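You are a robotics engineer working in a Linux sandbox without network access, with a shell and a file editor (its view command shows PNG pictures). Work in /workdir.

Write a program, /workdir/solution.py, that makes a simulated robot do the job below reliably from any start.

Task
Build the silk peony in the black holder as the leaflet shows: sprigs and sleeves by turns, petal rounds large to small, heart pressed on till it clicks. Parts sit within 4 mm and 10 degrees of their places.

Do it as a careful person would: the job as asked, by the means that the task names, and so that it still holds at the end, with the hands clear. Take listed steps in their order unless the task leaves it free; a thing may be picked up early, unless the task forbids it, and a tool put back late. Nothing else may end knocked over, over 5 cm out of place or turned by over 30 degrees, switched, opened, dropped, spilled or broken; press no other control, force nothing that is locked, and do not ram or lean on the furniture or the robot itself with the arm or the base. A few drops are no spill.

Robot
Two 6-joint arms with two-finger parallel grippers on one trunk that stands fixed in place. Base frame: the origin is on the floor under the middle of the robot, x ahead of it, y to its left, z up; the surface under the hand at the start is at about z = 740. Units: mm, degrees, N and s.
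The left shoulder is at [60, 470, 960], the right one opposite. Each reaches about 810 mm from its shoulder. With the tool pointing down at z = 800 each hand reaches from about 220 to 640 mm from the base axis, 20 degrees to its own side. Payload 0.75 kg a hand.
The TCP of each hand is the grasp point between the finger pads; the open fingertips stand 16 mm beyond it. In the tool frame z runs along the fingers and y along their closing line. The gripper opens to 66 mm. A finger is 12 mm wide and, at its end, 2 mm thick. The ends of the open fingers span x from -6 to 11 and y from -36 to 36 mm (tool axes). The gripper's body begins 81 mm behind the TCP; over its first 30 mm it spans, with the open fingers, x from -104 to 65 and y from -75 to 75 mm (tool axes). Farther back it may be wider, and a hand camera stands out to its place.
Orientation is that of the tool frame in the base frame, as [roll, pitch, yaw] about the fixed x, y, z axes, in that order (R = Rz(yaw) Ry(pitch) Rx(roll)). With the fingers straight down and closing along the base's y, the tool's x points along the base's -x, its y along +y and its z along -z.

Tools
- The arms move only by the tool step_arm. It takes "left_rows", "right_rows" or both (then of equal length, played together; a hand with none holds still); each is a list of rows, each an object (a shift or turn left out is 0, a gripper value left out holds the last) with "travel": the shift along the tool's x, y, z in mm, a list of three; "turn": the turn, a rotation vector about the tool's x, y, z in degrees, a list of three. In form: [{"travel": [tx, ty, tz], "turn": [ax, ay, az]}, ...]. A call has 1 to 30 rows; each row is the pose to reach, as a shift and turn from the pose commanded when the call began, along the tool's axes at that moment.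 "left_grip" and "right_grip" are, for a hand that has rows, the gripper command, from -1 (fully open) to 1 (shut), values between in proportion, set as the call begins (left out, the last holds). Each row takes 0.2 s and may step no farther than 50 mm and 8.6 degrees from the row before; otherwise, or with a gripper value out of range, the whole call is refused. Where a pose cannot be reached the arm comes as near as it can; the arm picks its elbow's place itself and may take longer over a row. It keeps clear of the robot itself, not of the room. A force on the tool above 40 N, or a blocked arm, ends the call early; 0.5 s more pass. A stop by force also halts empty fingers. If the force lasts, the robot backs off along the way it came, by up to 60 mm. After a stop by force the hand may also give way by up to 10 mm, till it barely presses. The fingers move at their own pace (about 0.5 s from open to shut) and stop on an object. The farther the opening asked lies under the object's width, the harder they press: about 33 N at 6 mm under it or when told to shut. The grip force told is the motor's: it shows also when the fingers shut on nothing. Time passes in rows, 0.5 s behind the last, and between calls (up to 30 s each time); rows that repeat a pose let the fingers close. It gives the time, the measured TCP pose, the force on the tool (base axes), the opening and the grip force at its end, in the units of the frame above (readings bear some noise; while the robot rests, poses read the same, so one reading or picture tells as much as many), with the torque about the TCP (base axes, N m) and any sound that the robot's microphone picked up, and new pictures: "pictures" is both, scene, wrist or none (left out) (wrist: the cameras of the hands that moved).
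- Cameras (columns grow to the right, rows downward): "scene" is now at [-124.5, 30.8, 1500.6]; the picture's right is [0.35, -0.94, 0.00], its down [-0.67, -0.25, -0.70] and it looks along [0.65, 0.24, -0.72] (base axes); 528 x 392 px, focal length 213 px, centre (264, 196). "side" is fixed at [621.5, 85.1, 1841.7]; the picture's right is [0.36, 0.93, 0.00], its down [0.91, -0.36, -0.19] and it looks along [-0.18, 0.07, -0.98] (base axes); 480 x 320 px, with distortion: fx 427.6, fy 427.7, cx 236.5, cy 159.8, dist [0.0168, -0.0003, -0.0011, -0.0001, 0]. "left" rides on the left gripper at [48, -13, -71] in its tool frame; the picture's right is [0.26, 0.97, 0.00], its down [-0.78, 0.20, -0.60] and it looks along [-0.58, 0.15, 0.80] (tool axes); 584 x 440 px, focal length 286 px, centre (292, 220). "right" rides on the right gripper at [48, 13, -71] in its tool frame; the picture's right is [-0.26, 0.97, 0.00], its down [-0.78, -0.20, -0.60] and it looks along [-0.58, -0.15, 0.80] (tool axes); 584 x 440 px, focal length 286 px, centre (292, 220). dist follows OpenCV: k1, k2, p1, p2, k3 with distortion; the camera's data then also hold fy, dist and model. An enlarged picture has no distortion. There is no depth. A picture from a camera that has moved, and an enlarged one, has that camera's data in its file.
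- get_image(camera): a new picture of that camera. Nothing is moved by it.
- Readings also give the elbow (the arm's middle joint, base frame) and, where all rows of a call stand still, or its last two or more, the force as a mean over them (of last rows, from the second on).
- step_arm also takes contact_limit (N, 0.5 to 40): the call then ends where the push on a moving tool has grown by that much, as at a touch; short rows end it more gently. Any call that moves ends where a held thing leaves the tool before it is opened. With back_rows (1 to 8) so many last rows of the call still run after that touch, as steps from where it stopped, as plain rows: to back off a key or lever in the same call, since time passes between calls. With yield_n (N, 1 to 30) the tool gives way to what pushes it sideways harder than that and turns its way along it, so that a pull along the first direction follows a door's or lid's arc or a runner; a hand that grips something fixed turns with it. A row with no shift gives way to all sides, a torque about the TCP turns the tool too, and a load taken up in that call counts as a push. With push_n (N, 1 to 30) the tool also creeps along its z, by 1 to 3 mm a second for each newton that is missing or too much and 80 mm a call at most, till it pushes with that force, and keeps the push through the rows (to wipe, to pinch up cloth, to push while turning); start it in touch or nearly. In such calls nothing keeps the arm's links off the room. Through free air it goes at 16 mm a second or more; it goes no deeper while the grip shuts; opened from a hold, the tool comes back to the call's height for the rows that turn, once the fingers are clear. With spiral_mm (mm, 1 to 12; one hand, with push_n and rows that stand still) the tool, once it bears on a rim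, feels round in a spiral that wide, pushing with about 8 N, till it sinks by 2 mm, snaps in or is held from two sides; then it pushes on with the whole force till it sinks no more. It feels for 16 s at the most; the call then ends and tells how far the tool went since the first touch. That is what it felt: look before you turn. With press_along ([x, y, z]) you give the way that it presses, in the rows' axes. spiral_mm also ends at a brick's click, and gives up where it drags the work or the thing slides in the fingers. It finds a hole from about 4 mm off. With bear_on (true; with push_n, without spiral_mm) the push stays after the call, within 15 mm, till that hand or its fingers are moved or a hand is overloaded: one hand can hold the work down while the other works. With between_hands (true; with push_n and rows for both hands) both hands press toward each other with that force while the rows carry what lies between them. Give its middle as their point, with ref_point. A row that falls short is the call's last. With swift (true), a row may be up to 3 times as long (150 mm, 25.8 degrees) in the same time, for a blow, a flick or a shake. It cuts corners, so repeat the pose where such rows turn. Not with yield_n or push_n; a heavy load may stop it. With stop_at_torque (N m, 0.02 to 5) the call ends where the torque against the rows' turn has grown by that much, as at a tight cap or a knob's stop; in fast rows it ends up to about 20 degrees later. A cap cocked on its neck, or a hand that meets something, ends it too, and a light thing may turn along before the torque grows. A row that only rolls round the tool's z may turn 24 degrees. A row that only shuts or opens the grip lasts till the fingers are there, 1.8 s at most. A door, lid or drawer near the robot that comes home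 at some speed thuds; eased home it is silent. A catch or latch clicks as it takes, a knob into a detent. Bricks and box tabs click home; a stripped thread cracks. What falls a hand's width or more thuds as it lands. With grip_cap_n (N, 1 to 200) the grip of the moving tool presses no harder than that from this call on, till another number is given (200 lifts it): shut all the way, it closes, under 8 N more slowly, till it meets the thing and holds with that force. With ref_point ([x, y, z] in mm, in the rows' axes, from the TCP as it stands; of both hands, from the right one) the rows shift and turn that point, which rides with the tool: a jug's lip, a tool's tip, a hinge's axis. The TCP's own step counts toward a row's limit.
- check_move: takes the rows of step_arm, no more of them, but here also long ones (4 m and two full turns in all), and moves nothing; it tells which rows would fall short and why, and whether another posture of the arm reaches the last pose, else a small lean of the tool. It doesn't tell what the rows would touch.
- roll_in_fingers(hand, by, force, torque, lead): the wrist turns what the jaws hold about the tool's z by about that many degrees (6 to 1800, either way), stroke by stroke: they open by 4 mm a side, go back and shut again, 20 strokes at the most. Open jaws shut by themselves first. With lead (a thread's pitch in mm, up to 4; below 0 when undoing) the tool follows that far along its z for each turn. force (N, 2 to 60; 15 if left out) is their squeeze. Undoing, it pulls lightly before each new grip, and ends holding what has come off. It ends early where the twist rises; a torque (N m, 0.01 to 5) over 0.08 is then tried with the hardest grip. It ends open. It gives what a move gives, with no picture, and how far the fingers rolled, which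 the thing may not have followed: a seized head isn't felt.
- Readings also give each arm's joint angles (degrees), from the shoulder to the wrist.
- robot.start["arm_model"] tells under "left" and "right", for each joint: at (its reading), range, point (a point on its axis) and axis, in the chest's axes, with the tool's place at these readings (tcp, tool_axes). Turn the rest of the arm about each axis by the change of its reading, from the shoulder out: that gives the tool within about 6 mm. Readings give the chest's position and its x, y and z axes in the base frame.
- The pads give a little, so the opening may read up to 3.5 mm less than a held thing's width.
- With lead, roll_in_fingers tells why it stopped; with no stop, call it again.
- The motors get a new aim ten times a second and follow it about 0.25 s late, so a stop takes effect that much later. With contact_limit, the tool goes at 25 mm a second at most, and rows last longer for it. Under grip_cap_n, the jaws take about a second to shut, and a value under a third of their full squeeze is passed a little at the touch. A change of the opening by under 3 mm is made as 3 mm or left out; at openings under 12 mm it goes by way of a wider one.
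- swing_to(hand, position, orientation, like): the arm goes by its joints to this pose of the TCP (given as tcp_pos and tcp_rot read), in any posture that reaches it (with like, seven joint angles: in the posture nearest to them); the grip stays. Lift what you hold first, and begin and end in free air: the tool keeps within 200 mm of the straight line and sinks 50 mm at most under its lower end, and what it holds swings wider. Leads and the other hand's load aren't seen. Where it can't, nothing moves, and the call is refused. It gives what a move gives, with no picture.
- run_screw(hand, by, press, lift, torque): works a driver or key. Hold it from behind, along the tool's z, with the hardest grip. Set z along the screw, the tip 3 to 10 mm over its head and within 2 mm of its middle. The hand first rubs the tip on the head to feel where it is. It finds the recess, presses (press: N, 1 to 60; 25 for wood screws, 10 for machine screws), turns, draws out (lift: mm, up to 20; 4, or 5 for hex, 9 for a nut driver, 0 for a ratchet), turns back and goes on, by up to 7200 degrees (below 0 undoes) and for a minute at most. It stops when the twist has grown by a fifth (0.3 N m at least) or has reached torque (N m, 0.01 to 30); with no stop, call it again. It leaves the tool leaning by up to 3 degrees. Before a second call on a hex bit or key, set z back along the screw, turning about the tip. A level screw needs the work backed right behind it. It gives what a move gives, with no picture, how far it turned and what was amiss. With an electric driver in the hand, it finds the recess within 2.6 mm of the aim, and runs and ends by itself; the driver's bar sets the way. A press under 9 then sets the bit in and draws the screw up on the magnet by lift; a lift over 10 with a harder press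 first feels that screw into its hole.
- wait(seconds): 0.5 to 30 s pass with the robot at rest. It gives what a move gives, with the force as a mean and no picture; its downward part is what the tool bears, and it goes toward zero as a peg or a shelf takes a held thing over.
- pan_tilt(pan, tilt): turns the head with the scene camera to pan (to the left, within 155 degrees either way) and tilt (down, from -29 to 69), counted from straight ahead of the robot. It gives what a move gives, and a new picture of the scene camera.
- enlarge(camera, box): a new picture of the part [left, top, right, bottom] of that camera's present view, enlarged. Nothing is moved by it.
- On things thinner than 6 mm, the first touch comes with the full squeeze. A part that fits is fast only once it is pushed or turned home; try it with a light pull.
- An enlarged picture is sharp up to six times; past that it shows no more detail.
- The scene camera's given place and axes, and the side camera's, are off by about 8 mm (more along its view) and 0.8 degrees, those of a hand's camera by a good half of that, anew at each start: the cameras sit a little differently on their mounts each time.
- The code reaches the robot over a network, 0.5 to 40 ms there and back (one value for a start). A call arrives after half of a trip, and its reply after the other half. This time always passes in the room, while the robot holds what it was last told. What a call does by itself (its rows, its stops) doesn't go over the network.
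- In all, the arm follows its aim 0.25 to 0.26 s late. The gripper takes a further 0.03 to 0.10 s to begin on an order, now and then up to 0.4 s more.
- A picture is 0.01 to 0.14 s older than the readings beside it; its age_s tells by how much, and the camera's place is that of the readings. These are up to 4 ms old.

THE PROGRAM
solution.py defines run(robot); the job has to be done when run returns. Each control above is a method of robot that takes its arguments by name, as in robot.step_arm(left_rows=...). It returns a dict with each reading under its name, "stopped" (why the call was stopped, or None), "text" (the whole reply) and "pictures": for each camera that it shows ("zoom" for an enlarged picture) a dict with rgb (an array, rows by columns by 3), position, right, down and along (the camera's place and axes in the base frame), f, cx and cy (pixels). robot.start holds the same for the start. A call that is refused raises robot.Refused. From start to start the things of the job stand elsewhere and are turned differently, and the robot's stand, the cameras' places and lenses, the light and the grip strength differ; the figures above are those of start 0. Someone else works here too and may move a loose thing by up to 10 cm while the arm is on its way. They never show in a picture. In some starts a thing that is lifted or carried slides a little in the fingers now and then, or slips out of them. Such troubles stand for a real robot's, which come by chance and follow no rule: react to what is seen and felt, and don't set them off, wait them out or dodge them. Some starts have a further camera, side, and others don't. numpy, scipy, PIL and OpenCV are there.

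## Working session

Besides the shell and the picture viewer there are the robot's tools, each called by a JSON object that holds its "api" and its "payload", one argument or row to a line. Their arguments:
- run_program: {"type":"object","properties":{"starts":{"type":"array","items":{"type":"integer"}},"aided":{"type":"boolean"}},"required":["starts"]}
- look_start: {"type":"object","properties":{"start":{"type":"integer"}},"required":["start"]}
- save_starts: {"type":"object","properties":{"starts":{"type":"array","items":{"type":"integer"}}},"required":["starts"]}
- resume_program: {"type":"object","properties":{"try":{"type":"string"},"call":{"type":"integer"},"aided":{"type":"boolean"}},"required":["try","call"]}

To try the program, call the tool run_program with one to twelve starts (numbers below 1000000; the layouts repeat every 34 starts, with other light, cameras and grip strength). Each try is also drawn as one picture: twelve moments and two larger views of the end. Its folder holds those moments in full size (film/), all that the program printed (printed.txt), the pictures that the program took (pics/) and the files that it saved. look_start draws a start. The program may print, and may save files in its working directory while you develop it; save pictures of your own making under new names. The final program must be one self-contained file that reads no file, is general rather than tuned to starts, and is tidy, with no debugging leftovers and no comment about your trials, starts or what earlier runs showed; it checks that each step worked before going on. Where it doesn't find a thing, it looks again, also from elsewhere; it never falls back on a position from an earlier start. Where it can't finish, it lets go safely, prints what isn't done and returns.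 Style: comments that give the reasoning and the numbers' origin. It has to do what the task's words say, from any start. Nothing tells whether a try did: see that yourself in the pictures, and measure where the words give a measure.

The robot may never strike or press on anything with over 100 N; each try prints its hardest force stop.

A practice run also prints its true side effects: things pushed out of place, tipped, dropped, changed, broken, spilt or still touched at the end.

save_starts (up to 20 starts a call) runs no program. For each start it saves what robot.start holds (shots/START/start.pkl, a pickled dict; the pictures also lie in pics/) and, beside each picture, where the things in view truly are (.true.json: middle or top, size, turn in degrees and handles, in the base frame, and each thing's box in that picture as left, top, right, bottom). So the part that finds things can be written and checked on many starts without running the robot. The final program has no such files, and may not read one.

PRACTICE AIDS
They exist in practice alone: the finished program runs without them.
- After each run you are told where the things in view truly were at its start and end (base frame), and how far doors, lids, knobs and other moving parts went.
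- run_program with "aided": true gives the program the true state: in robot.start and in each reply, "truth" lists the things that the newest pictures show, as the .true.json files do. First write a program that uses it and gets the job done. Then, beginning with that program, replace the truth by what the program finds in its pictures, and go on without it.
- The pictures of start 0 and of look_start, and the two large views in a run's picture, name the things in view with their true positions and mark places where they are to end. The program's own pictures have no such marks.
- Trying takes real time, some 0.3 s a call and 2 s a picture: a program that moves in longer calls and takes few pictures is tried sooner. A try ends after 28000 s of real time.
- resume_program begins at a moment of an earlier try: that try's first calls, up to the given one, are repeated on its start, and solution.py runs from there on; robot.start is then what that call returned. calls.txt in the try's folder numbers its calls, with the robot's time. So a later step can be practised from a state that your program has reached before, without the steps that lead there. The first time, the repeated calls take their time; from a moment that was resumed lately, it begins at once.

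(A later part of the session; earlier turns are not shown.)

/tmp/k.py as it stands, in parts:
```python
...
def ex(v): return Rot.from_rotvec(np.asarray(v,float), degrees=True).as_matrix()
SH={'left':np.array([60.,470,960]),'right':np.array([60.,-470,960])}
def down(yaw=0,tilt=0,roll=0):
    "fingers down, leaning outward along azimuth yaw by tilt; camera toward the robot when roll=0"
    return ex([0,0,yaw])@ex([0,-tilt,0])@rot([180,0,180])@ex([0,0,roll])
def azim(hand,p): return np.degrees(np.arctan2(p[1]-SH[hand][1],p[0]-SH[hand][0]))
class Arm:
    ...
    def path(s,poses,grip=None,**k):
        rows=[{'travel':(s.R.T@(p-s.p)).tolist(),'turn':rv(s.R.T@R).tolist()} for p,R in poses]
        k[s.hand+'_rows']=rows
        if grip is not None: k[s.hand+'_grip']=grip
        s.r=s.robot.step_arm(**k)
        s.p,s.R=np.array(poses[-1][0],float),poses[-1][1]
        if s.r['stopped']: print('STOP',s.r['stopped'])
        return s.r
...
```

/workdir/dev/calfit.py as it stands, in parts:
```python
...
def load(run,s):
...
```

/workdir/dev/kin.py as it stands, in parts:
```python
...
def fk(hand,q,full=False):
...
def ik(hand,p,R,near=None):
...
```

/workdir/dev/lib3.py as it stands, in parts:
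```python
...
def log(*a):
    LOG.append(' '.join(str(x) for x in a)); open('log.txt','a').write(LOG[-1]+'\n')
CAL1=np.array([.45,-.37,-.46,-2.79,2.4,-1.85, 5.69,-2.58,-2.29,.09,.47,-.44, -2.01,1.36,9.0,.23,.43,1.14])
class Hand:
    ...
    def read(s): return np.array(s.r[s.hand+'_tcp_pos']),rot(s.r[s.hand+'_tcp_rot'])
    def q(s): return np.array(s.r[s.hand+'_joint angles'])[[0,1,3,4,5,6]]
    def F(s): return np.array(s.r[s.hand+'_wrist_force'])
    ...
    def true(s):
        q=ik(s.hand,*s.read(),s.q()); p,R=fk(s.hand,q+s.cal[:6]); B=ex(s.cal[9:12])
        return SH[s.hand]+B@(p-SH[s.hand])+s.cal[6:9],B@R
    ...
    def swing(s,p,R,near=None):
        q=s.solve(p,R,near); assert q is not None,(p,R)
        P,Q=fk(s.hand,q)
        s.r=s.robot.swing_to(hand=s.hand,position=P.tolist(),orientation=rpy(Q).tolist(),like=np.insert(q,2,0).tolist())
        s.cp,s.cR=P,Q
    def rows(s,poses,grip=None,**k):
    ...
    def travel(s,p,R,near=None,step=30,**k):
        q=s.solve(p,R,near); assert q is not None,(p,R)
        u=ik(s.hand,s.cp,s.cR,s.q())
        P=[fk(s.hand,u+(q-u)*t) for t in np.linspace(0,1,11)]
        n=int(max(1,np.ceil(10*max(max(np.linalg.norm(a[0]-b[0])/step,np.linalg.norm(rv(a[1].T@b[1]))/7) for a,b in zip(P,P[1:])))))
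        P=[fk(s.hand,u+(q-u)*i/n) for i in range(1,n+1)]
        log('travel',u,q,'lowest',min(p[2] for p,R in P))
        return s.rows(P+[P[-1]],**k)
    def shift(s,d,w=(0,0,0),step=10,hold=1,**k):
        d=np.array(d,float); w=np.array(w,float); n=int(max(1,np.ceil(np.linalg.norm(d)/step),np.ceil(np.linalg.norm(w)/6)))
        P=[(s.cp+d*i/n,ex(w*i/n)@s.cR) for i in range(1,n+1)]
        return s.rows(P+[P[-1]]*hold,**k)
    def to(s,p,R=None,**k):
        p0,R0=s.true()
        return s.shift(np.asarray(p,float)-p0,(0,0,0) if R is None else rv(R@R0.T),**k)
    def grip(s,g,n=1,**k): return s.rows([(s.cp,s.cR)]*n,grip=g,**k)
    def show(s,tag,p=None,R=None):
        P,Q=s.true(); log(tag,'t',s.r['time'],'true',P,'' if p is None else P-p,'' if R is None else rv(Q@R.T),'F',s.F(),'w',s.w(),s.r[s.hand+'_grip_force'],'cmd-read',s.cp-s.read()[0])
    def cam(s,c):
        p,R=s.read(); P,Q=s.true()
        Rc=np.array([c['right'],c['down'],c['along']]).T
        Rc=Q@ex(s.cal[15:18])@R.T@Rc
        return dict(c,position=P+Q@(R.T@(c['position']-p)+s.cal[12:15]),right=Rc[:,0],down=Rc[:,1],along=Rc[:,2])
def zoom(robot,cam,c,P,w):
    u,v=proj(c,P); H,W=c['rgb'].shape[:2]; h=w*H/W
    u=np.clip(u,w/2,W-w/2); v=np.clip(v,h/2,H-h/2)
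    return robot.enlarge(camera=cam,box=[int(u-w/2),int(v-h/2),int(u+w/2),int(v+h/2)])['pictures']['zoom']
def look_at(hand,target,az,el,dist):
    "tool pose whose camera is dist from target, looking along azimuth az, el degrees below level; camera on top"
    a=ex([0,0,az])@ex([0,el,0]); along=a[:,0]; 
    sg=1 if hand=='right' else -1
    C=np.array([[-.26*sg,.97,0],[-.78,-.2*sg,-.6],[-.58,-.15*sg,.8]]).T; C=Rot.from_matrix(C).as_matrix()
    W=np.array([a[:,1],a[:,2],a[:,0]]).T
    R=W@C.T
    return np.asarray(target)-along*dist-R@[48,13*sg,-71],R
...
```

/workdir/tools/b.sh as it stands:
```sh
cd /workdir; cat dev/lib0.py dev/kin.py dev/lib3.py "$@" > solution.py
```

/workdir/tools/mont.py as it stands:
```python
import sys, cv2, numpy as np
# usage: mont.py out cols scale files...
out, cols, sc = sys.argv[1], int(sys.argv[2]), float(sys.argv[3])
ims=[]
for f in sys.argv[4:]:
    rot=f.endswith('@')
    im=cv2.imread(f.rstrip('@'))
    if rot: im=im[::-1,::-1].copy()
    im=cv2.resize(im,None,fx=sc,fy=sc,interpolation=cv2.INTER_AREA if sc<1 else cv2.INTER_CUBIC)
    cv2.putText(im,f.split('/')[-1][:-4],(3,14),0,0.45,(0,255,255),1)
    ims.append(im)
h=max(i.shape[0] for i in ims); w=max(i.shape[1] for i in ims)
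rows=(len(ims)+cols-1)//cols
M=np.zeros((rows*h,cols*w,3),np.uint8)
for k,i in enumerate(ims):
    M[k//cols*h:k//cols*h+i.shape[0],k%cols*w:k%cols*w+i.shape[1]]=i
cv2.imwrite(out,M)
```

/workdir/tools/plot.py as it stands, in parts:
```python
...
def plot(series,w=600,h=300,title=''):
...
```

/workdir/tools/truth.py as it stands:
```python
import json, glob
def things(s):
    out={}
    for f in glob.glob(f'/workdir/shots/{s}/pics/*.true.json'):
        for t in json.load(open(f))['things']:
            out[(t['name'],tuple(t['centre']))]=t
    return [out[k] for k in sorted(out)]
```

View /workdir/view/a.png

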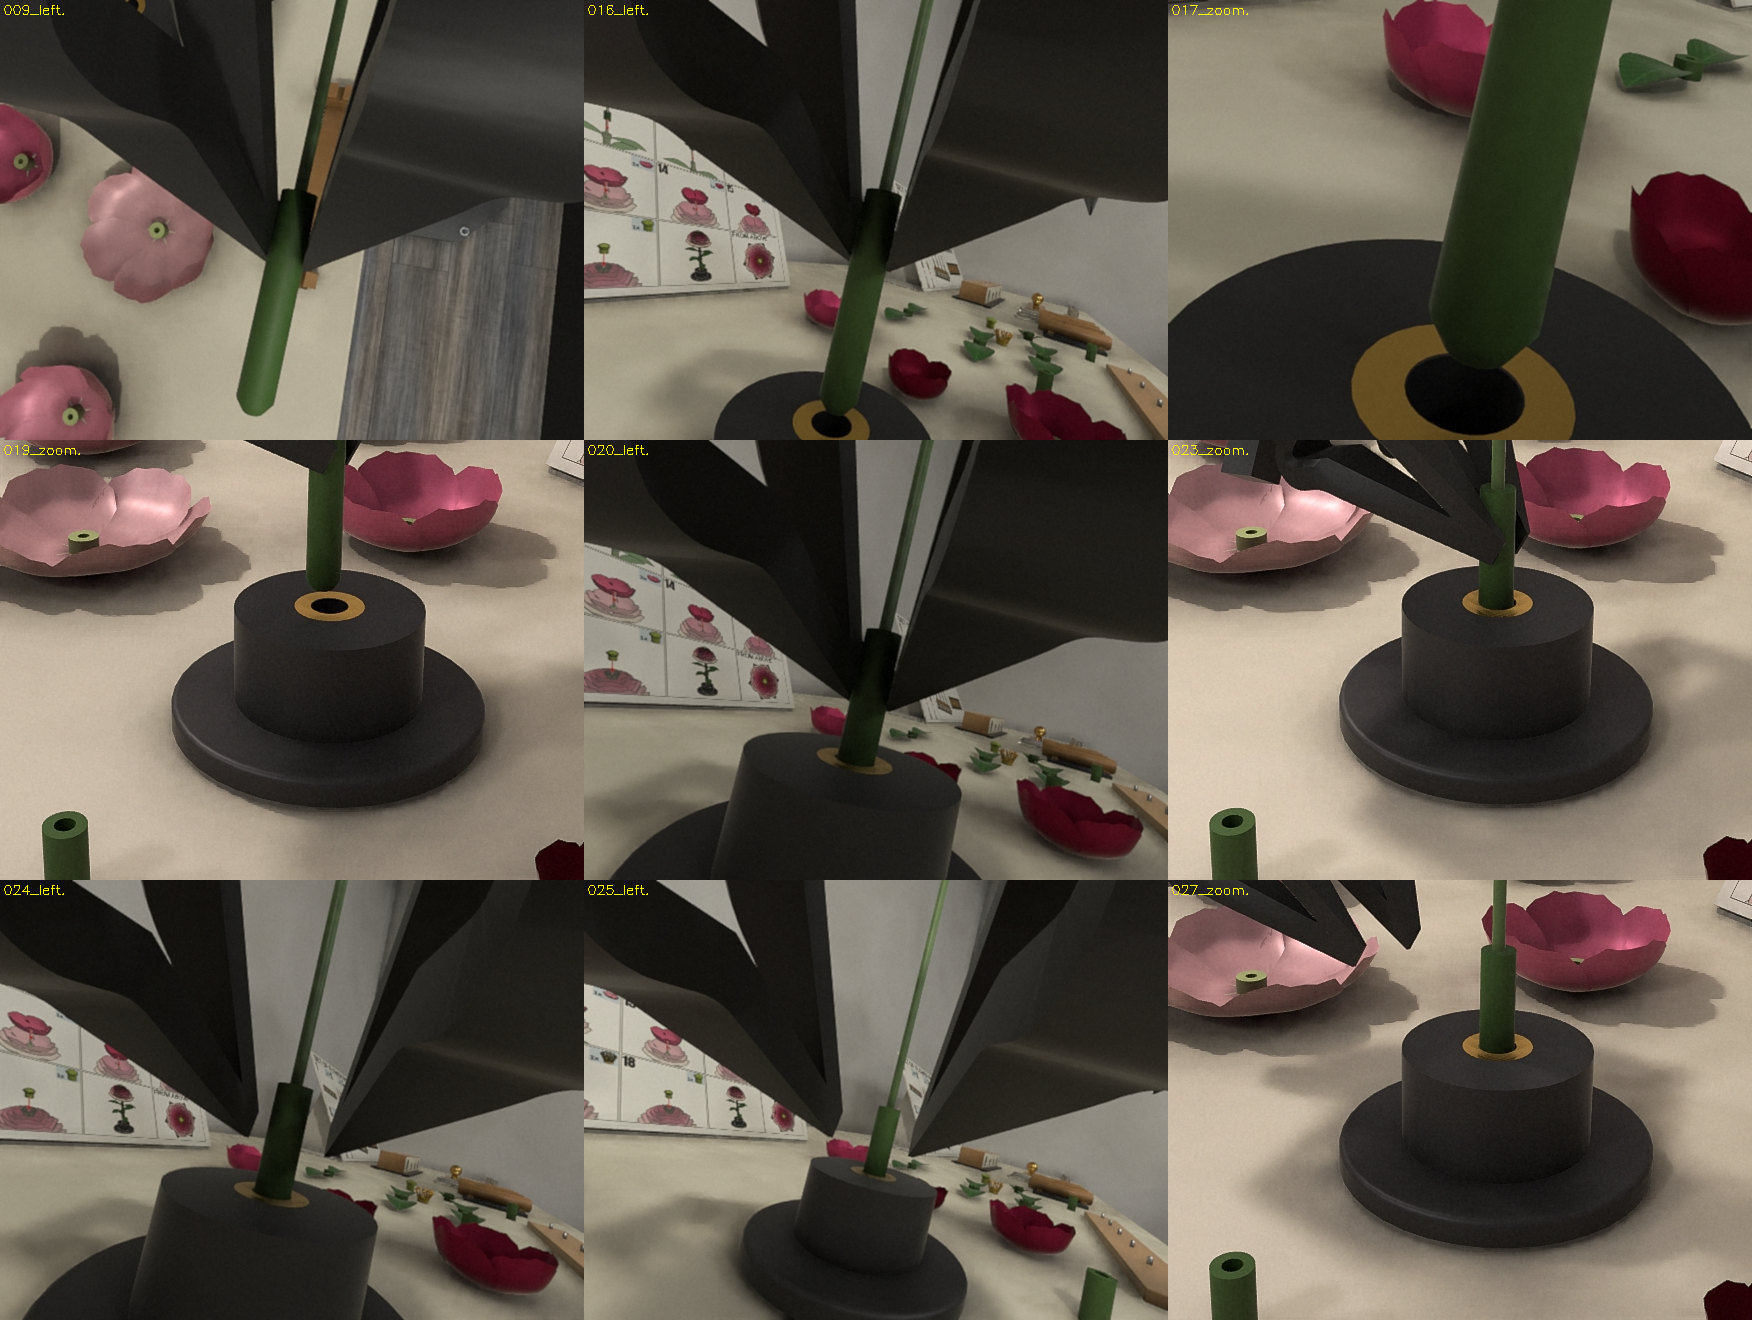

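```bash
cd /workdir; cat > /tmp/d.py <<'EOF'
import sys; sys.path.insert(0,'tools')
from truth import things
import numpy as np
SL=np.array([60,470]);SR=np.array([60,-470])
for s in range(34):
    T=things(s); o=f'{s:2d} '
    for t in T:
        if t['name']=='stem holder': o+=f"H {t['centre'][0]:.0f},{t['centre'][1]:.0f} L{np.linalg.norm(t['centre'][:2]-SL):.0f} R{np.linalg.norm(t['centre'][:2]-SR):.0f} | "
    P=sorted([t for t in T if t['name']=='petal round'],key=lambda t:t['size'][0])
    for t in P:
        l,r=np.linalg.norm(t['centre'][:2]-SL),np.linalg.norm(t['centre'][:2]-SR)
        o+=f"{t['size'][0]:.0f}:"+(f"{l:.0f}/{r:.0f} " if t['size'][0]<75 else f"{l:.0f} ")
    o+='| far small '+' '.join(f"{t['name'][-6:]}{min(np.linalg.norm(t['centre'][:2]-SL),np.linalg.norm(t['centre'][:2]-SR)):.0f}" for t in T if t['name'] not in('petal round','stem holder') and min(np.linalg.norm(t['centre'][:2]-SL),np.linalg.norm(t['centre'][:2]-SR))>630)
    print(o)
EOF
python /tmp/d.py
```

```text
 0 H 482,182 L511 R777 | 42:629/811 56:534/602 70:672/705 84:527 98:311 112:369 122:624 | far small 
 1 H 510,136 L560 R755 | 42:653/673 56:603/612 70:772/724 84:590 98:456 112:443 122:644 | far small 
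 2 H 520,38 L631 R685 | 42:672/554 56:568/596 70:776/623 84:556 98:346 112:427 122:581 | far small 
 3 H 418,118 L502 R688 | 42:677/675 56:597/548 70:590/807 84:543 98:425 112:404 122:580 | far small  sprig642
 4 H 424,68 L542 R650 | 42:630/712 56:609/544 70:716/674 84:604 98:292 112:449 122:483 | far small 
 5 H 493,100 L570 R716 | 42:672/579 56:609/551 70:732/667 84:573 98:388 112:397 122:654 | far small 
 6 H 405,145 L474 R705 | 42:647/600 56:596/547 70:686/700 84:551 98:356 112:404 122:578 | far small 
 7 H 442,44 L572 R640 | 42:681/580 56:687/467 70:747/670 84:679 98:331 112:447 122:602 | far small 
 8 H 444,97 L535 R685 | 42:640/619 56:624/524 70:702/700 84:594 98:390 112:423 122:593 | far small 
 9 H 550,174 L572 R809 | 42:668/668 56:574/649 70:712/763 84:568 98:444 112:416 122:719 | far small calyx640  sprig649
10 H 562,134 L604 R785 | 42:589/596 56:528/652 70:736/725 84:585 98:417 112:439 122:594 | far small 
11 H 455,14 L603 R625 | 42:752/586 56:679/505 70:710/683 84:591 98:346 112:462 122:534 | far small 
12 H 432,153 L489 R726 | 42:614/655 56:560/594 70:703/711 84:534 98:347 112:355 122:591 | far small 
13 H 521,54 L621 R698 | 42:688/564 56:642/507 70:730/643 84:576 98:334 112:444 122:503 | far small 
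14 H 489,13 L627 R646 | 42:806/618 56:713/514 70:904/591 84:622 98:433 112:499 122:677 | far small 
15 H 537,127 L588 R764 | 42:523/615 56:595/552 70:703/683 84:551 98:357 112:419 122:550 | far small 
16 H 451,61 L566 R659 | 42:729/544 56:640/517 70:743/692 84:554 98:338 112:440 122:525 | far small calyx638 n ring642
17 H 520,48 L624 R693 | 42:698/550 56:595/553 70:753/641 84:593 98:304 112:434 122:661 | far small 
18 H 408,72 L529 R644 | 42:695/582 56:659/509 70:645/691 84:613 98:333 112:429 122:573 | far small 
19 H 411,140 L482 R704 | 42:613/667 56:576/576 70:702/713 84:555 98:293 112:406 122:591 | far small calyx651
20 H 473,60 L582 R672 | 42:680/571 56:655/498 70:741/649 84:546 98:324 112:432 122:478 | far small calyx650
21 H 490,196 L510 R793 | 42:620/711 56:583/621 70:728/740 84:564 98:353 112:422 122:560 | far small  sprig647
22 H 501,142 L550 R754 | 42:668/666 56:587/627 70:734/745 84:664 98:325 112:466 122:691 | far small 
23 H 505,105 L576 R727 | 42:645/640 56:556/593 70:723/696 84:599 98:371 112:434 122:553 | far small  sprig630
24 H 520,218 L525 R828 | 42:598/762 56:525/688 70:690/829 84:609 98:378 112:427 122:506 | far small  sprig693
25 H 479,44 L598 R663 | 42:727/621 56:675/542 70:801/695 84:630 98:433 112:502 122:697 | far small 
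26 H 482,142 L534 R743 | 42:677/636 56:639/571 70:759/693 84:567 98:433 112:420 122:644 | far small 
27 H 415,90 L520 R663 | 42:724/599 56:674/485 70:683/683 84:566 98:454 112:428 122:606 | far small n ring666
28 H 595,99 L651 R781 | 42:696/631 56:652/556 70:758/716 84:596 98:417 112:461 122:693 | far small  sprig657
29 H 468,80 L564 R685 | 42:640/746 56:631/536 70:732/703 84:581 98:325 112:424 122:610 | far small 
30 H 432,204 L457 R770 | 42:585/783 56:553/600 70:728/710 84:514 98:276 112:380 122:494 | far small calyx631
31 H 527,-9 L669 R656 | 42:728/557 56:598/591 70:829/590 84:591 98:356 112:468 122:582 | far small 
32 H 487,-9 L642 R628 | 42:734/526 56:681/481 70:718/703 84:625 98:325 112:459 122:450 | far small 
33 H 546,120 L599 R764 | 42:551/649 56:634/567 70:792/708 84:599 98:354 112:448 122:526 | far small  sprig642
```

```bash
cd /workdir; cat dev/e5.py; ls runs/010_start1 runs/011_start1; cat dev/e6.py; head -c 1500 runs/010_start1/printed.txt
```

```text
def run(robot):
    L=Arm3(robot,'left'); Rr=Arm3(robot,'right')
    Rr.swing([330,-450,1050],down())
    p=np.array([500,130,1010.]); R=down(azim('left',p),25)
    L.swing(p+[-30,30,30],R)
    rng=np.random.default_rng(0)
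    def rep(tag,p):
        pt,Rt=L.true(); log(tag,pt-p,rv(Rt@R.T),'way',L.way.astype(int),'off',L.off,'ex',L.extra[0],L.extra[1])
    for k in range(8):
        t=p+rng.normal(size=3)*([15,15,15] if k<4 else [2,2,2])
        for it in range(4):
            L.to(t,R); rep(f'{k} it{it}',t)
    for k in range(3):
        t=p+rng.normal(size=3)*10
        L.to(t+[0,0,20],R)
        for z in (15,10,6,3,0,-3,-6,-10):
            L.to(t+[0,0,z],R,step=3); rep(f'desc {z}',t+[0,0,z])
    L.r=robot.wait(seconds=3); rep('wait',t+[0,0,z])
runs/010_start1:
calls.txt
film
film.png
log.txt
pics
printed.txt
solution.py

runs/011_start1:
calls.txt
film
film.png
pics
printed.txt
ramp.npy
solution.py
def run(robot):
    L=Arm3(robot,'left'); Rr=Arm3(robot,'right')
    Rr.swing([330,-450,1050],down())
    p=np.array([500,130,1010.]); R=down(azim('left',p),25)
    L.swing(p,R); D=[]
    for j,st,n in ((0,.03,30),(1,.08,35),(2,.06,30),(4,.06,25)):
        for d in [1]*n+[-1]*(n+10)+[1]*10:
            u=L.u.copy(); u[j]+=d*st; L.play([u]); D.append(np.r_[j,L.u,L.qm(),L.F()])
    u0=L.u.copy()
    for k in range(15):
        L.goq(u0+[3,-3,3,3,3,3]); L.goq(u0); D.append(np.r_[7,L.u,L.qm(),L.F()])
    np.save('ramp.npy',np.array(D))
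```

```bash
cd /workdir; cat > dev/e11.py <<'EOF'
def run(robot):
    L=Hand(robot,'left'); Rr=Hand(robot,'right')
    Rr.swing([330,-450,1050],down())
    p=np.array([500,130,1010.]); az=azim('left',p); R=down(az,25); out=ex([0,0,az])[:,0]; tan=ex([0,0,az])[:,1]
    L.swing(p,R); D=[]
    def rec(k): D.append(np.r_[k,ik('left',L.cp,L.cR,L.q()),ik('left',*L.read(),L.q()),L.F(),(L.read()[0]-L.cp)@ex([0,0,az])])
    for k in range(6): L.rows([(L.cp,L.cR)]); rec(0)
    for k in range(15): L.rows([(L.cp,L.cR@ex([0,0,.01]))]); rec(1)
    for k in range(15): L.rows([(L.cp,L.cR@ex([0,0,.2]))]); rec(2)
    for k in range(20): L.rows([fk('left',ik('left',L.cp,L.cR,L.q())+[0,.1,0,0,0,0])]); rec(3)
    for k in range(20): L.rows([(L.cp+tan*.3,L.cR)]); rec(4)
    for k in range(20): L.rows([(L.cp+out*.3,L.cR)]); rec(5)
    for k in range(20): L.rows([(L.cp-out*.3,L.cR)]); rec(6)
    for k in range(20): L.rows([(L.cp+out*.02,L.cR)]); rec(7)
    np.save('ramp.npy',np.array(D))
EOF
sh tools/b.sh dev/e11.py; cat tools/plot.py
```

```text
import numpy as np, cv2
COL=[(200,0,0),(0,140,0),(0,0,220),(0,150,200),(160,0,160),(90,90,90)]
def plot(series,w=600,h=300,title=''):
    im=np.full((h,w,3),255,np.uint8)
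    X=np.concatenate([s[0] for s in series]); Y=np.concatenate([s[1] for s in series])
    x0,x1,y0,y1=X.min(),X.max()+1e-9,Y.min(),Y.max()+1e-9
    for t in np.linspace(0,1,5):
        y=int(h-20-t*(h-40)); cv2.line(im,(45,y),(w-10,y),(225,225,225)); cv2.putText(im,'%.2f'%(y0+t*(y1-y0)),(0,y),0,.38,(0,0,0))
        x=int(45+t*(w-55)); cv2.putText(im,'%.2f'%(x0+t*(x1-x0)),(x-25,h-4),0,.38,(0,0,0))
    for k,(x,y) in enumerate(series):
        P=np.c_[45+(np.array(x)-x0)/(x1-x0)*(w-55),h-20-(np.array(y)-y0)/(y1-y0)*(h-40)].astype(int)
        cv2.polylines(im,[P],False,COL[k%6],1,cv2.LINE_AA)
        for p in P: cv2.circle(im,tuple(int(v) for v in p),2,COL[k%6],-1)
    cv2.putText(im,title,(50,14),0,.5,(0,0,0)); return im
```

{"api": "run_program", "payload": {
  "starts": [1],
  "aided": true
}}

```text
start 1: the program ran to its end; ended at 103 s after 138 calls; force stops 0; side effects: none; picture: runs/019_start1/film.png
truly, at the start (base frame, mm): stem holder middle [510.0, 136.0, 760.0], turned -111.0 degrees; flower stem middle [344.0, 223.0, 757.0], turned 177.0 degrees; leaf sprig middle [451.0, -192.0, 746.0], turned -89.0 degrees; stem sleeve middle [413.0, 84.0, 751.0], turned -35.0 degrees; leaf sprig middle [516.0, -160.0, 746.0], turned 98.0 degrees; stem sleeve middle [451.0, -75.0, 751.0], turned 2.0 degrees; leaf sprig middle [621.0, -186.0, 746.0], turned -88.0 degrees; stem sleeve middle [395.0, -293.0, 751.0], turned -55.0 degrees; calyx middle [470.0, -295.0, 746.0], turned -174.0 degrees; petal round middle [704.0, 463.0, 747.0], turned -134.0 degrees; petal round middle [473.0, 309.0, 751.0], turned -87.0 degrees; petal round middle [516.0, 472.0, 754.0], turned -66.0 degrees; petal round middle [614.0, 268.0, 754.0], turned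 -10.0 degrees; petal round middle [641.0, -38.0, 753.0], turned 52.0 degrees; petal round middle [445.0, 6.0, 752.0], turned -20.0 degrees; petal round middle [527.0, 14.0, 750.0], turned 42.0 degrees
truly, at the end (base frame, mm): stem holder middle [510.0, 136.0, 760.0], turned -111.0 degrees; flower stem middle [344.0, 223.0, 757.0], turned 177.0 degrees; leaf sprig middle [451.0, -192.0, 746.0], turned -89.0 degrees; stem sleeve middle [413.0, 84.0, 751.0], turned -35.0 degrees; leaf sprig middle [516.0, -160.0, 746.0], turned 98.0 degrees; stem sleeve middle [451.0, -75.0, 751.0], turned 2.0 degrees; leaf sprig middle [621.0, -186.0, 746.0], turned -88.0 degrees; stem sleeve middle [395.0, -293.0, 751.0], turned -55.0 degrees; calyx middle [470.0, -295.0, 746.0], turned -174.0 degrees; petal round middle [704.0, 463.0, 747.0], turned -134.0 degrees; petal round middle [473.0, 309.0, 751.0], turned -87.0 degrees; petal round middle [516.0, 472.0, 754.0], turned -66.0 degrees; petal round middle [614.0, 268.0, 754.0], turned -10.0 degrees; petal round middle [641.0, -38.0, 753.0], turned 52.0 degrees; petal round middle [445.0, 6.0, 752.0], turned -20.0 degrees; petal round middle [527.0, 14.0, 750.0], turned 42.0 degrees
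```

```bash
cd /workdir; cat > /tmp/p.py <<'EOF'
import sys; sys.path.insert(0,'tools')
from plot import plot
import numpy as np, cv2
D=np.load('runs/019_start1/ramp.npy'); x=np.arange(len(D))
ims=[plot([(x,D[:,1+j]-D[0,1+j]),(x,D[:,7+j]-D[0,1+j])],560,300,f'q{j+1}') for j in range(6)]
ims+=[plot([(x,D[:,16+j])],560,300,'err '+'rtz'[j]) for j in range(3)]
cv2.imwrite('view/a.png',np.vstack([np.hstack(ims[i:i+3]) for i in (0,3,6)]))
EOF
python /tmp/p.py
```

```text
(no output)
```

View /workdir/view/a.png

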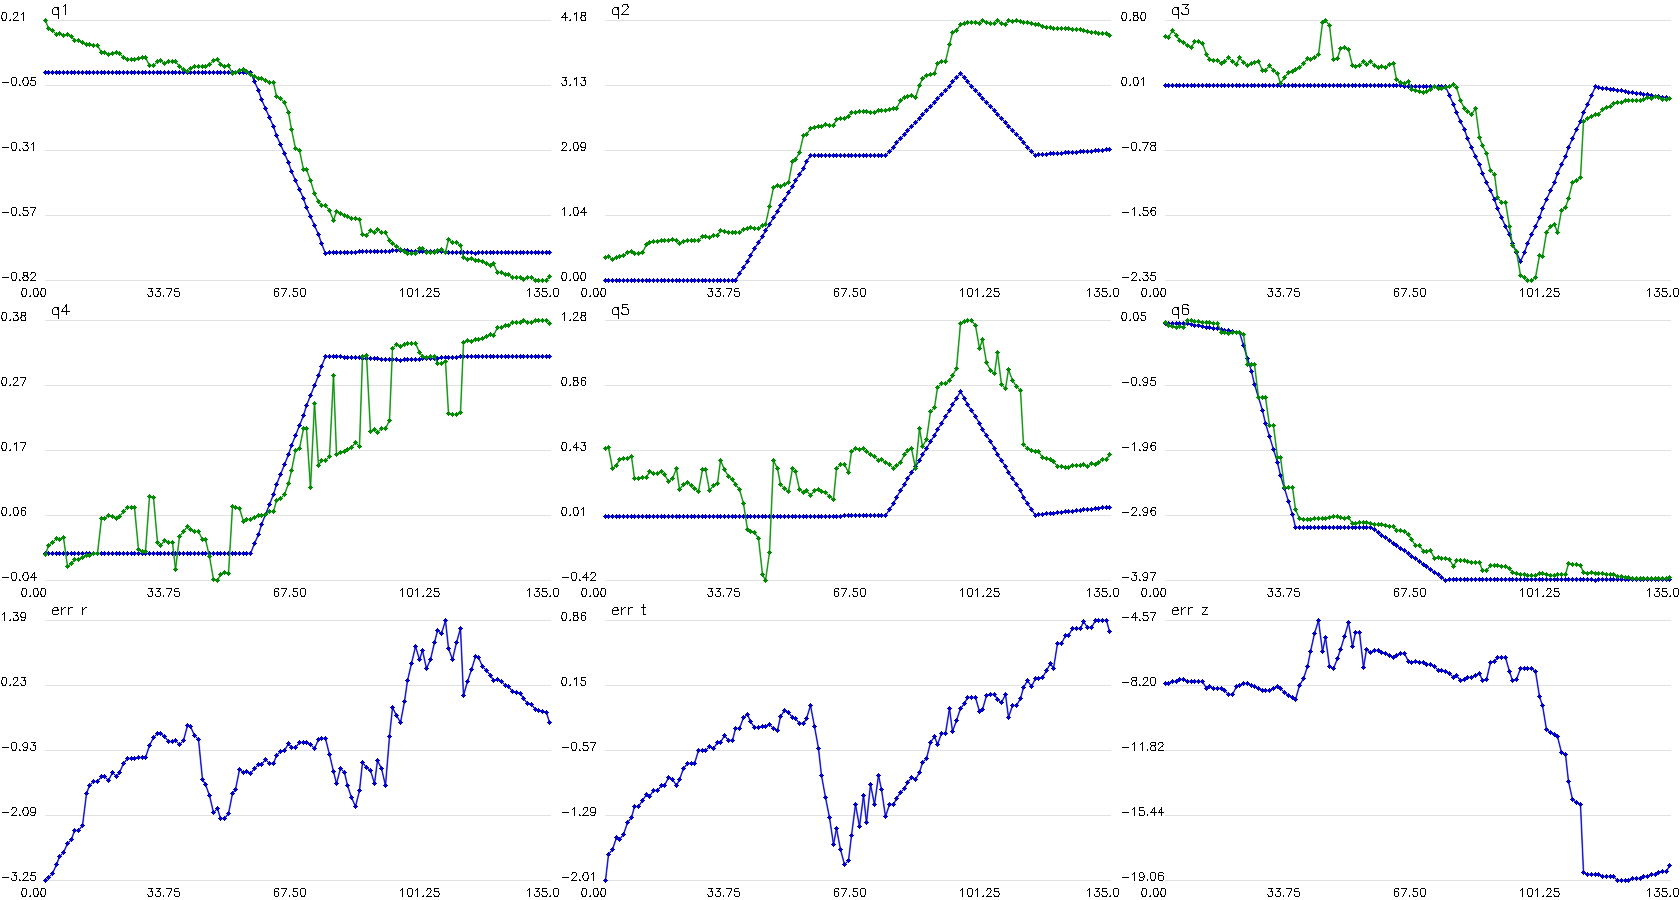

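```bash
cd /workdir; cat >> dev/lib3.py <<'EOF'
def side(robot,P,w=200):
    c=robot.get_image(camera='right')['pictures']['right']; return zoom(robot,'right',c,P,w)
def glide(L,off,pts,tol=.5,tag='',more=4,**k):
    "bring tool point off through pts"
    E=[]
    for i,p in enumerate(pts):
        for it in range(more if i==len(pts)-1 else 1):
            P,Q=L.true(); e=p-(P+Q@off)
            if it and np.linalg.norm(e[:2])<tol and e[2]>-tol: break
            if it: e[2]=min(e[2],0)
            L.shift(e,step=4,hold=0,**k); P,Q=L.true(); E.append(P+Q@off-p)
    log(tag,' '.join(str(np.round(e,1)) for e in E))
def pick(L,hub,top,tilt,opening,yaw=0,low=None,pic=True):
    "hub: xy and z of the floor; returns tool coords of hub bottom"
    az=azim('left',hub)+yaw; R=down(az,tilt)
    corner=np.array([5.5,0,16]); out=ex([0,0,az])[:,0]
    c=hub+[0,0,1.0 if low is None else low]-out*3
    L.grip(1-opening/33)
    L.travel(c-R@corner+[0,0,70]-out*10,R)
    L.to(c-R@corner+[0,0,40]-out*8,R)
    glide(L,corner,[c+[0,0,z]-out*z*.2 for z in (28,18,11,6,3,1,0)],tag='pick')
    L.show('at')
    L.grip(1,n=1,pictures='wrist',grip_cap_n=12); L.show('shut')
    P,Q=L.true(); off=Q.T@(hub-P)
    zoom(L.robot,'left',L.cam(L.r['pictures']['left']),hub+[0,0,top],140)
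    L.shift([0,0,70],step=15,pictures='wrist'); P,Q=L.true(); L.show('lifted')
    zoom(L.robot,'left',L.cam(L.r['pictures']['left']),P+Q@off+[0,0,top],140)
    return off
EOF
cat > dev/e12.py <<'EOF'
def thread(L,off,tilt,T,err=(0,0,0),deep=14,name='petal round'):
    robot=L.robot; R=down(azim('left',T),tilt); T=T+err
    P,Q=L.true(); v=P.copy(); v[2]=1040; d=v[:2]-SH['left'][:2]; v[:2]=SH['left'][:2]+d*min(1,540/np.linalg.norm(d))
    L.travel(v,down(azim('left',v),tilt))
    L.travel(T-R@off+[0,0,40],R); L.to(T-R@off+[0,0,22],R)
    glide(L,off,[T+[0,0,z] for z in (15,10,6,4,2.5)],tol=.35,tag='over',more=8); L.show('over')
    side(robot,T,100)
    glide(L,off,[T+[0,0,z] for z in (1,-.5,-2,-4,-7,-10,-deep)],tag='down',more=1); L.show('down')
    side(robot,T,100)
    L.grip(.35,n=2,pictures='wrist'); log([l for l in L.r['text'].split('\n') if 'sound' in l or 'heard' in l or 'thud' in l])
    L.shift([0,0,50],step=10,pictures='scene'); log([(t['name'],t['centre'],t['tilt'],t['yaw']) for t in L.r['truth'] if abs(t['centre'][0]-T[0])+abs(t['centre'][1]-T[1])<70])
def run(robot):
    L=Hand(robot,'left',CAL1); Rr=Hand(robot,'right')
    T=np.array([510,136,986.])
    L.shift([-30,30,100],step=20)
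    Rr.shift([0,0,60],step=20)
    Rr.travel(*look_at('right',T,65,3,300))
    L.travel([380,260,930],down(-35,20))
    off=pick(L,np.array([413,84,740.]),22,15,26,low=10)
    thread(L,off,15,T,deep=25)
    L.travel([400,280,1020],down(-35,20))
    off=pick(L,np.array([473,309,740.]),7,20,22)
    thread(L,off,20,T)
    L.travel([450,50,1040],down(-45,20))
    off=pick(L,np.array([445,6,740.]),7,20,20)
    thread(L,off,20,T)
    L.travel([450,50,1040],down(-45,20))
    off=pick(L,np.array([527,14,740.]),7,20,20)
    thread(L,off,20,T)
EOF
sh tools/b.sh dev/e12.py; tail -n 2 runs/018_start1/calls.txt
```

```text
22 29.9 s get_image
23 29.9 s enlarge
```

{"api": "resume_program", "payload": {
  "try": "018_start1",
  "call": 23,
  "aided": true
}}

```text
start 1: the program ran to its end; ended at 208 s after 181 calls; force stops 1, the hardest at 302 N; side effects: peony round5 on the floor; picture: runs/020_start1/film.png
truly, at the start (base frame, mm): stem holder middle [510.0, 136.0, 760.0], turned -111.0 degrees; flower stem middle [344.0, 223.0, 757.0], turned 177.0 degrees; leaf sprig middle [451.0, -192.0, 746.0], turned -89.0 degrees; stem sleeve middle [413.0, 84.0, 751.0], turned -35.0 degrees; leaf sprig middle [516.0, -160.0, 746.0], turned 98.0 degrees; stem sleeve middle [451.0, -75.0, 751.0], turned 2.0 degrees; leaf sprig middle [621.0, -186.0, 746.0], turned -88.0 degrees; stem sleeve middle [395.0, -293.0, 751.0], turned -55.0 degrees; calyx middle [470.0, -295.0, 746.0], turned -174.0 degrees; petal round middle [704.0, 463.0, 747.0], turned -134.0 degrees; petal round middle [473.0, 309.0, 751.0], turned -87.0 degrees; petal round middle [516.0, 472.0, 754.0], turned -66.0 degrees; petal round middle [614.0, 268.0, 754.0], turned -10.0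 degrees; petal round middle [641.0, -38.0, 753.0], turned 52.0 degrees; petal round middle [445.0, 6.0, 752.0], turned -20.0 degrees; petal round middle [527.0, 14.0, 750.0], turned 42.0 degrees
truly, at the end (base frame, mm): stem holder middle [615.0, 114.0, 760.0], turned -112.0 degrees; flower stem middle [615.0, 114.0, 868.0], turned -146.0 degrees; leaf sprig middle [451.0, -192.0, 746.0], turned -89.0 degrees; stem sleeve middle [645.0, 7.0, 751.0], turned 107.0 degrees; leaf sprig middle [516.0, -160.0, 746.0], turned 98.0 degrees; stem sleeve middle [451.0, -75.0, 751.0], turned 2.0 degrees; leaf sprig middle [621.0, -186.0, 746.0], turned -88.0 degrees; stem sleeve middle [395.0, -293.0, 751.0], turned -55.0 degrees; calyx middle [470.0, -295.0, 746.0], turned -174.0 degrees; petal round middle [704.0, 463.0, 747.0], turned -134.0 degrees; petal round middle [494.0, 241.0, 751.0], turned -102.0 degrees; petal round middle [516.0, 472.0, 754.0], turned -66.0 degrees; petal round middle [614.0, 268.0, 754.0], turned -10.0 degrees; petal round middle [641.0, -38.0, 753.0], turned 52.0 degrees; petal round middle [113.0, 313.0, 12.0], turned -125.0 degrees; petal round middle [615.0, 113.0, 822.0], turned 18.0 degrees
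```

```bash
cd /workdir; R=runs/020_start1; cut -c1-420 $R/log.txt; ls $R/pics/*.png | grep -v right | xargs -n1 basename | tr '\n' ' '
```

```text
travel [ 42.52  12.37 100.33  28.03  32.54 -56.2 ] [ 42.78  12.98  99.86  42.91  25.33 -69.4 ] lowest 983.0014296210984
travel [  14.36   13.96  122.88   93.47   39.92 -121.51] [ 32.28  -3.07 121.82   3.48  39.25  -0.45] lowest 907.8167991751349
travel [ 32.28  -3.07 121.82   3.48  39.25  -0.45] [47.02 29.41 93.15  2.25 40.49  2.52] lowest 839.1954242451153
pick [-0.4 -0.2 -0.4] [-0.4 -0.  -0.1] [-0.3 -0.6 -0.2] [-0.2 -0.8  0.8] [-0.7 -0.2 -0.6] [-0.2 -0.1 -0.7] [-0.2 -0.2  0.4]
at t 48.5 true [411.69  85.05 767.26]   F [-8.2  7.9  4.1] w 26.6 0.1 cmd-read [ -1.85  -2.7  -13.73]
shut t 50.5 true [413.51  83.86 767.26]   F [-4.5  4.4  4. ] w 9.7 18.0 cmd-read [ -3.85  -1.6  -13.83]
lifted t 52.2 true [410.03  89.04 815.99]   F [ 0.3  0.1 -7.2] w 9.6 17.7 cmd-read [ 0.65 -5.5   7.87]
travel [46.84 33.17 89.    3.73 42.47  1.48] [47.01 20.26 67.36  2.38 75.44  2.32] lowest 851.6939090390258
travel [47.01 20.26 67.36  2.38 75.44  2.32] [35.95 32.08 45.48  2.52 85.44  2.05] lowest 1046.5706062696956
over [ 1.7 -0.3  1.6] [ 1.1  0.2 -6.5] [ 1.   0.3 -2.7] [ 0.9  0.3 -0.7] [-0.2  0.8 -1.3] [-0.3  0.8 -1.4] [-0.5  0.5 -1.5] [-0.6  0.3 -1.4] [-0.5  0.1 -0.2] [-0.5  0.  -0.1] [-0.4 -0.1  0.1] [ 0.2 -0.7  2.1]
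over t 67.3 true [ 510.73  135.08 1017.9 ]   F [-13.2   9.2  -6.6] w 9.6 17.5 cmd-read [  4.17  -4.36 -12.43]
down [ 1.3 -1.4  3.9] [ 1.5 -1.6  0.8] [ 0.5 -0.8  2.5] [ 0.5 -0.8  4.4] [ 1.2 -1.3  7.1] [ 0.2 -0.4  9.4] [ -2.9   2.  -20.9]
down t 74.7 true [507.29 138.05 967.36]   F [ 2.8 -3.8  4.8] w 9.6 17.9 cmd-read [  2.04  -1.06 -19.73]
['heard: thud']
[('stem holder', [510.0, 136.0, 760.0], 0, -111.0), ('flower stem', [510.0, 136.0, 868.0], 0, -78.0)]
travel [35.59 31.12 57.55  3.22 75.94  1.56] [ 27.26  -7.58 108.52   5.35  57.19  -5.94] lowest 1010.8622068968948
travel [ 27.26  -7.58 108.52   5.35  57.19  -5.94] [ 20.37  16.51 118.87   2.63  22.59   1.92] lowest 831.7459058287545
pick [-0.6  0.5 -0.1] [-0.1 -0.1  1.3] [ 1.5 -0.8 -0.7] [ 0.6 -0.6  0.3] [ 0.4 -1.   0.8] [ 0.2 -0.9  0.9] [ 0.8 -1.1  0.8] [ 1.6 -1.6  0.6] [ 1.9 -1.7  0.5] [ 2.  -1.6  0.3]
at t 93.1 true [471.91 308.73 758.18]   F [ 7.9 -5.2  6.1] w 21.6 0.0 cmd-read [-10.23   5.8  -18.39]
shut t 94.8 true [471.65 310.94 758.55]   F [ 3.4 -2.4  4.9] w 12.2 10.5 cmd-read [-10.03   3.4  -18.79]
lifted t 96.6 true [461.44 317.77 810.63]   F [ 5.5 -2.9 -7.3] w 12.2 10.9 cmd-read [ 0.87 -1.1  -0.29]
travel [ 20.07  19.76 117.31   1.78  23.35   2.64] [19.87 -0.82 97.01  2.71 61.77  1.86] lowest 837.300765428816
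travel [19.87 -0.82 97.01  2.71 61.77  1.86] [35.83 26.   58.34  2.54 73.66  1.97] lowest 1047.6803813174042
STOP stopped in row 6 (left hand): the held thing left the tool; the commanded pose is now the measured one
over [ 1.3 -0.4  2.3] [ 0.8 -0.2 -2.7] [ 0.4  0.2 -0.6] [-0.3 -0.5 -0.1] [-0.9 -0.7 -1.5] [-0.9 -0.7 -1.7] [-0.9 -0.7 -1.7] [-0.8 -0.7 -1.6] [ 0.   0.1 -1.2]
over t 111.0 true [ 509.14  138.09 1005.83]   F [-9.4  4.2 -3.2] w 0.0 26.0 cmd-read [ 1.98  0.76 -2.3 ]
down [0.1 0.1 0.4] [ 0.7 -0.4  1.8] [ 0.9 -0.6  0.4] [ 1.9 -1.2  2. ] [ 1.  -0.5  4.8] [ 0.8 -0.4  7.7] [ 0.5 -1.  11.7]
down t 117.0 true [ 508.7   137.75 1002.07]   F [ 8.6 -7.1 21. ] w 0.0 25.9 cmd-read [ -3.18   3.29 -31.42]
[]
[('stem holder', [510.0, 136.0, 760.0], 0, -111.0), ('flower stem', [510.0, 136.0, 868.0], 0, -77.0)]
travel [35.67 24.42 65.37  2.65 68.2   1.66] [46.96 29.94 52.8   1.52 75.33  4.69] lowest 1028.9898926820842
travel [46.96 29.94 52.8   1.52 75.33  4.69] [49.77 41.5  73.96  2.22 42.6   2.47] lowest 830.5290098501466
pick [-4.4  3.1 -4.2] [-0.1 -1.7  1.1] [-0.1  0.   0.7] [-0.  -0.8 -0.6] [ 0.2 -1.3  2.6] [ 1.6 -1.4  1.8] [ 2.2 -1.7  1.9] [ 2.6 -2.1  1.6] [ 1.5 -0.5  1.5] [ 1.4 -0.3  1.5]
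at t 135.6 true [444.17   8.54 759.36]   F [ 10.6 -11.3   8.6] w 19.7 0.0 cmd-read [-10.44   7.37 -16.83]
shut t 137.1 true [443.5    9.52 758.78]   F [ 6.4 -6.   8.6] w 12.2 9.8 cmd-read [ -9.74   6.37 -16.23]
lifted t 138.9 true [433.2   22.46 793.92]   F [ 0.3  0.5 -6.1] w 12.2 10.7 cmd-read [ 1.56 -5.33 19.17]
travel [49.63 43.11 73.79  3.08 42.27  1.74] [49.8  21.61 66.28  2.31 70.16  2.37] lowest 844.3164665421305
travel [49.8  21.61 66.28  2.31 70.16  2.37] [35.85 25.64 58.87  2.53 73.49  1.99] lowest 1043.6537131043851
over [ 0.3  0.3 -5.7] [-0.1  0.2 -1.3] [-0.1  0.2  0.5] [ 0.6 -0.2  2.2] [ 0.3 -0.3 -1.3] [ 0.2 -1.5 -1.7] [ 0.1 -1.5 -1.9] [ 0.  -1.4 -1.9] [-1.1 -0.9 -1.9] [-0.2  0.8 -1.9] [-0.4  1.1 -2. ] [-0.6  1.4 -1.9]
over t 153.7 true [ 507.33  140.17 1005.49]   F [-8.1  4.9 -2.1] w 12.2 10.0 cmd-read [ 0.07  0.69 -2.78]
down [-0.7  1.5  1.1] [-0.3  1.1  1.9] [ 0.6 -0.6  2.6] [ 3.4 -2.6  4.3] [ 1.7 -1.4  7.5] [ 1.2 -1.3  8.8] [ 1.4 -2.  12.3]
down t 160.5 true [ 508.08  137.79 1002.85]   F [10.1 -7.9 27.8] w 12.2 10.1 cmd-read [ -6.12   4.29 -41.44]
[]
[('stem holder', [510.0, 136.0, 760.0], 0, -111.0), ('flower stem', [511.0, 134.0, 868.0], 2, -77.0), ('petal round', [506.0, 138.0, 991.0], 55, -8.0)]
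travel [35.79 24.02 67.62  2.67 66.88  1.7 ] [46.96 29.94 52.8   1.52 75.33  4.69] lowest 1022.1827526882082
travel [46.96 29.94 52.8   1.52 75.33  4.69] [43.67 52.64 52.48  2.39 52.91  2.22] lowest 830.7598977722193
pick [-0.2  0.7 -0.9] [-0.3  0.7  0.4] [0.1 0.6 1.4] [ 3.3 -2.5  1.9] [ 3.2 -2.5  4.9] [ 2.8 -2.1  6.8] [ 2.5 -2.1  7.8] [ 3.  -2.7  7.9] [ 3.7 -2.7  7.7] [ 3.7 -2.7  7.8]
at t 180.7 true [527.35  14.64 765.61]   F [ 12.9 -10.   26.3] w 17.9 0.2 cmd-read [-23.42  13.74 -51.89]
shut t 182.2 true [524.72  16.12 760.04]   F [ 0.9  0.3 20.2] w 12.9 9.3 cmd-read [-20.82  12.24 -46.29]
lifted t 184.0 true [503.04  32.18 766.7 ]   F [ 14.6 -13.7  -7.6] w 12.8 10.5 cmd-read [ 1.58 -2.66 17.81]
travel [43.93 53.55 59.27  2.98 46.07  2.07] [44.19 21.53 66.37  2.38 70.13  2.28] lowest 814.7249526048098
travel [44.19 21.53 66.37  2.38 70.13  2.28] [35.99 26.12 57.84  2.48 74.05  2.13] lowest 1045.105831331498
over [ 0.9  0.  -5.8] [ 0.7  0.3 -1.7] [0.7 0.2 1.4] [-0.5  0.9 -2.8] [-0.9  0.3 -1.4] [-0.5 -0.2  0.4] [-0.5 -0.2  0.5] [-0.5 -0.3  0.5] [-0.4 -0.2  0.5] [0.7 0.  0.5] [0.7 0.1 0.4] [ 0.2  0.5 -1.4]
over t 198.8 true [ 508.92  137.27 1007.34]   F [ 7.3 -5.8  3.9] w 12.8 11.1 cmd-read [-0.75  0.29  1.18]
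down [ 0.1  0.6 -0.2] [0.3 0.5 1.3] [ 1.2 -0.7  1.4] [ 2.1 -1.6  3.4] [-0.3 -0.   6.3] [ 0.3 -1.2  9.1] [ 2.1 -3.  12.9]
down t 205.2 true [ 509.62  134.69 1004.95]   F [ 9.1 -6.3 23.6] w 12.8 10.7 cmd-read [ -5.58   3.93 -33.35]
STOP stopped in row 1 (left hand): the force on the tool passed its limit at 302 N (the readings are from after the stop); the commanded pose is now the measured one
[]
[]
028_zoom.png 047_left.png 048_zoom.png 049_left.png 050_zoom.png 070_zoom.png 080_zoom.png 081_left.png 082_scene.png 100_left.png 101_zoom.png 102_left.png 103_zoom.png 120_zoom.png 130_zoom.png 131_left.png 132_scene.png 149_left.png 150_zoom.png 151_left.png 152_zoom.png 171_zoom.png 181_zoom.png 182_left.png 183_scene.png 199_left.png 201_zoom.png 202_left.png 203_zoom.png 221_zoom.png 231_zoom.png 232_left.png 233_scene.png 
```

View /workdir/runs/020_start1/film.png

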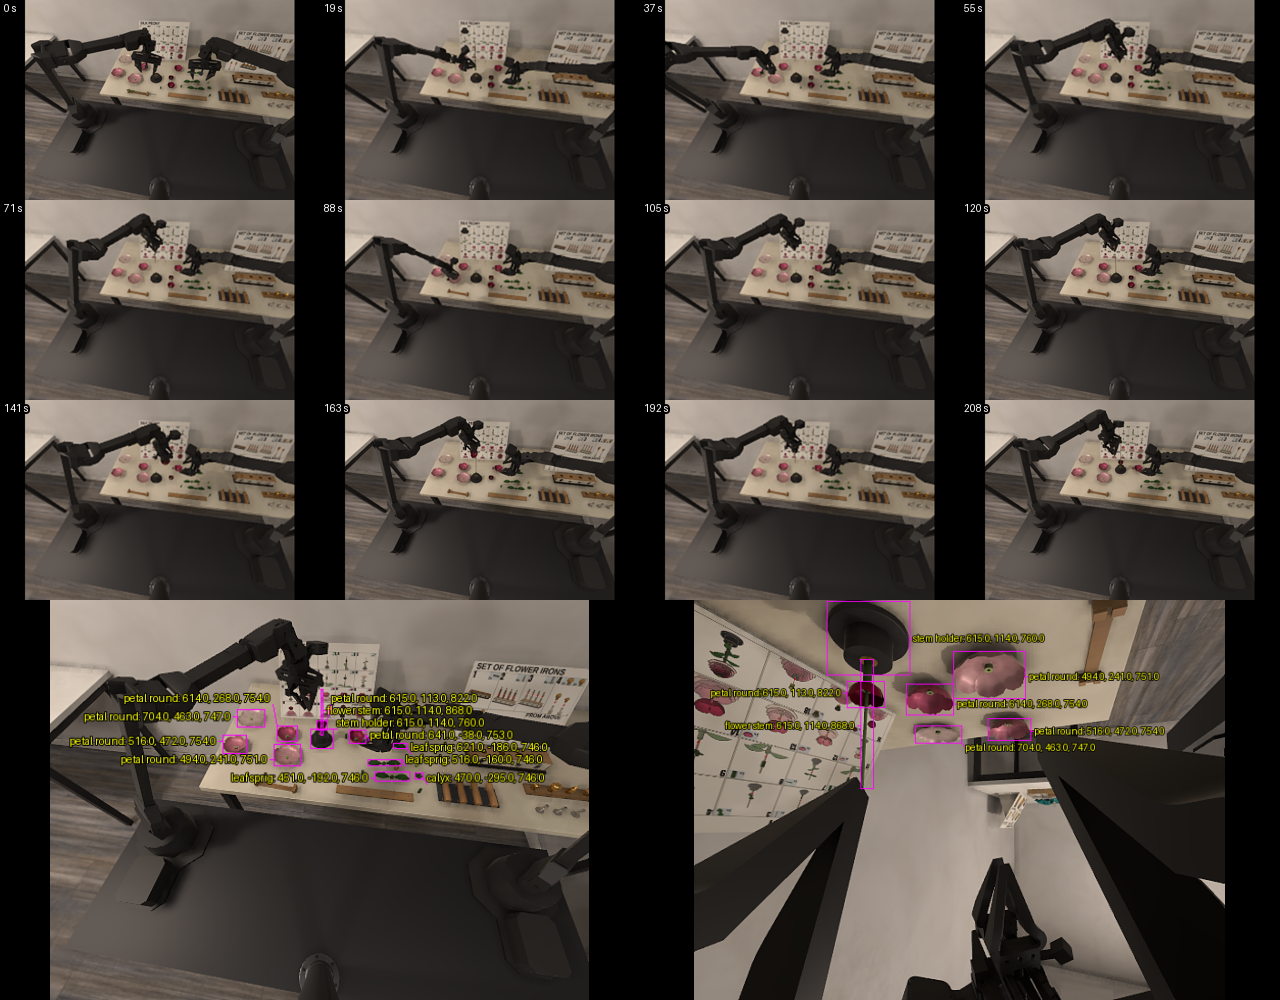

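```bash
cd /workdir; P=runs/020_start1/pics; python tools/mont.py view/a.png 4 0.8 $(for f in 048_zoom 050_zoom 070_zoom 080_zoom 101_zoom 103_zoom 120_zoom 130_zoom 150_zoom 152_zoom 171_zoom 181_zoom 201_zoom 203_zoom 221_zoom 231_zoom; do echo $P/$f.png@; done)
```

```text
(no output)
```

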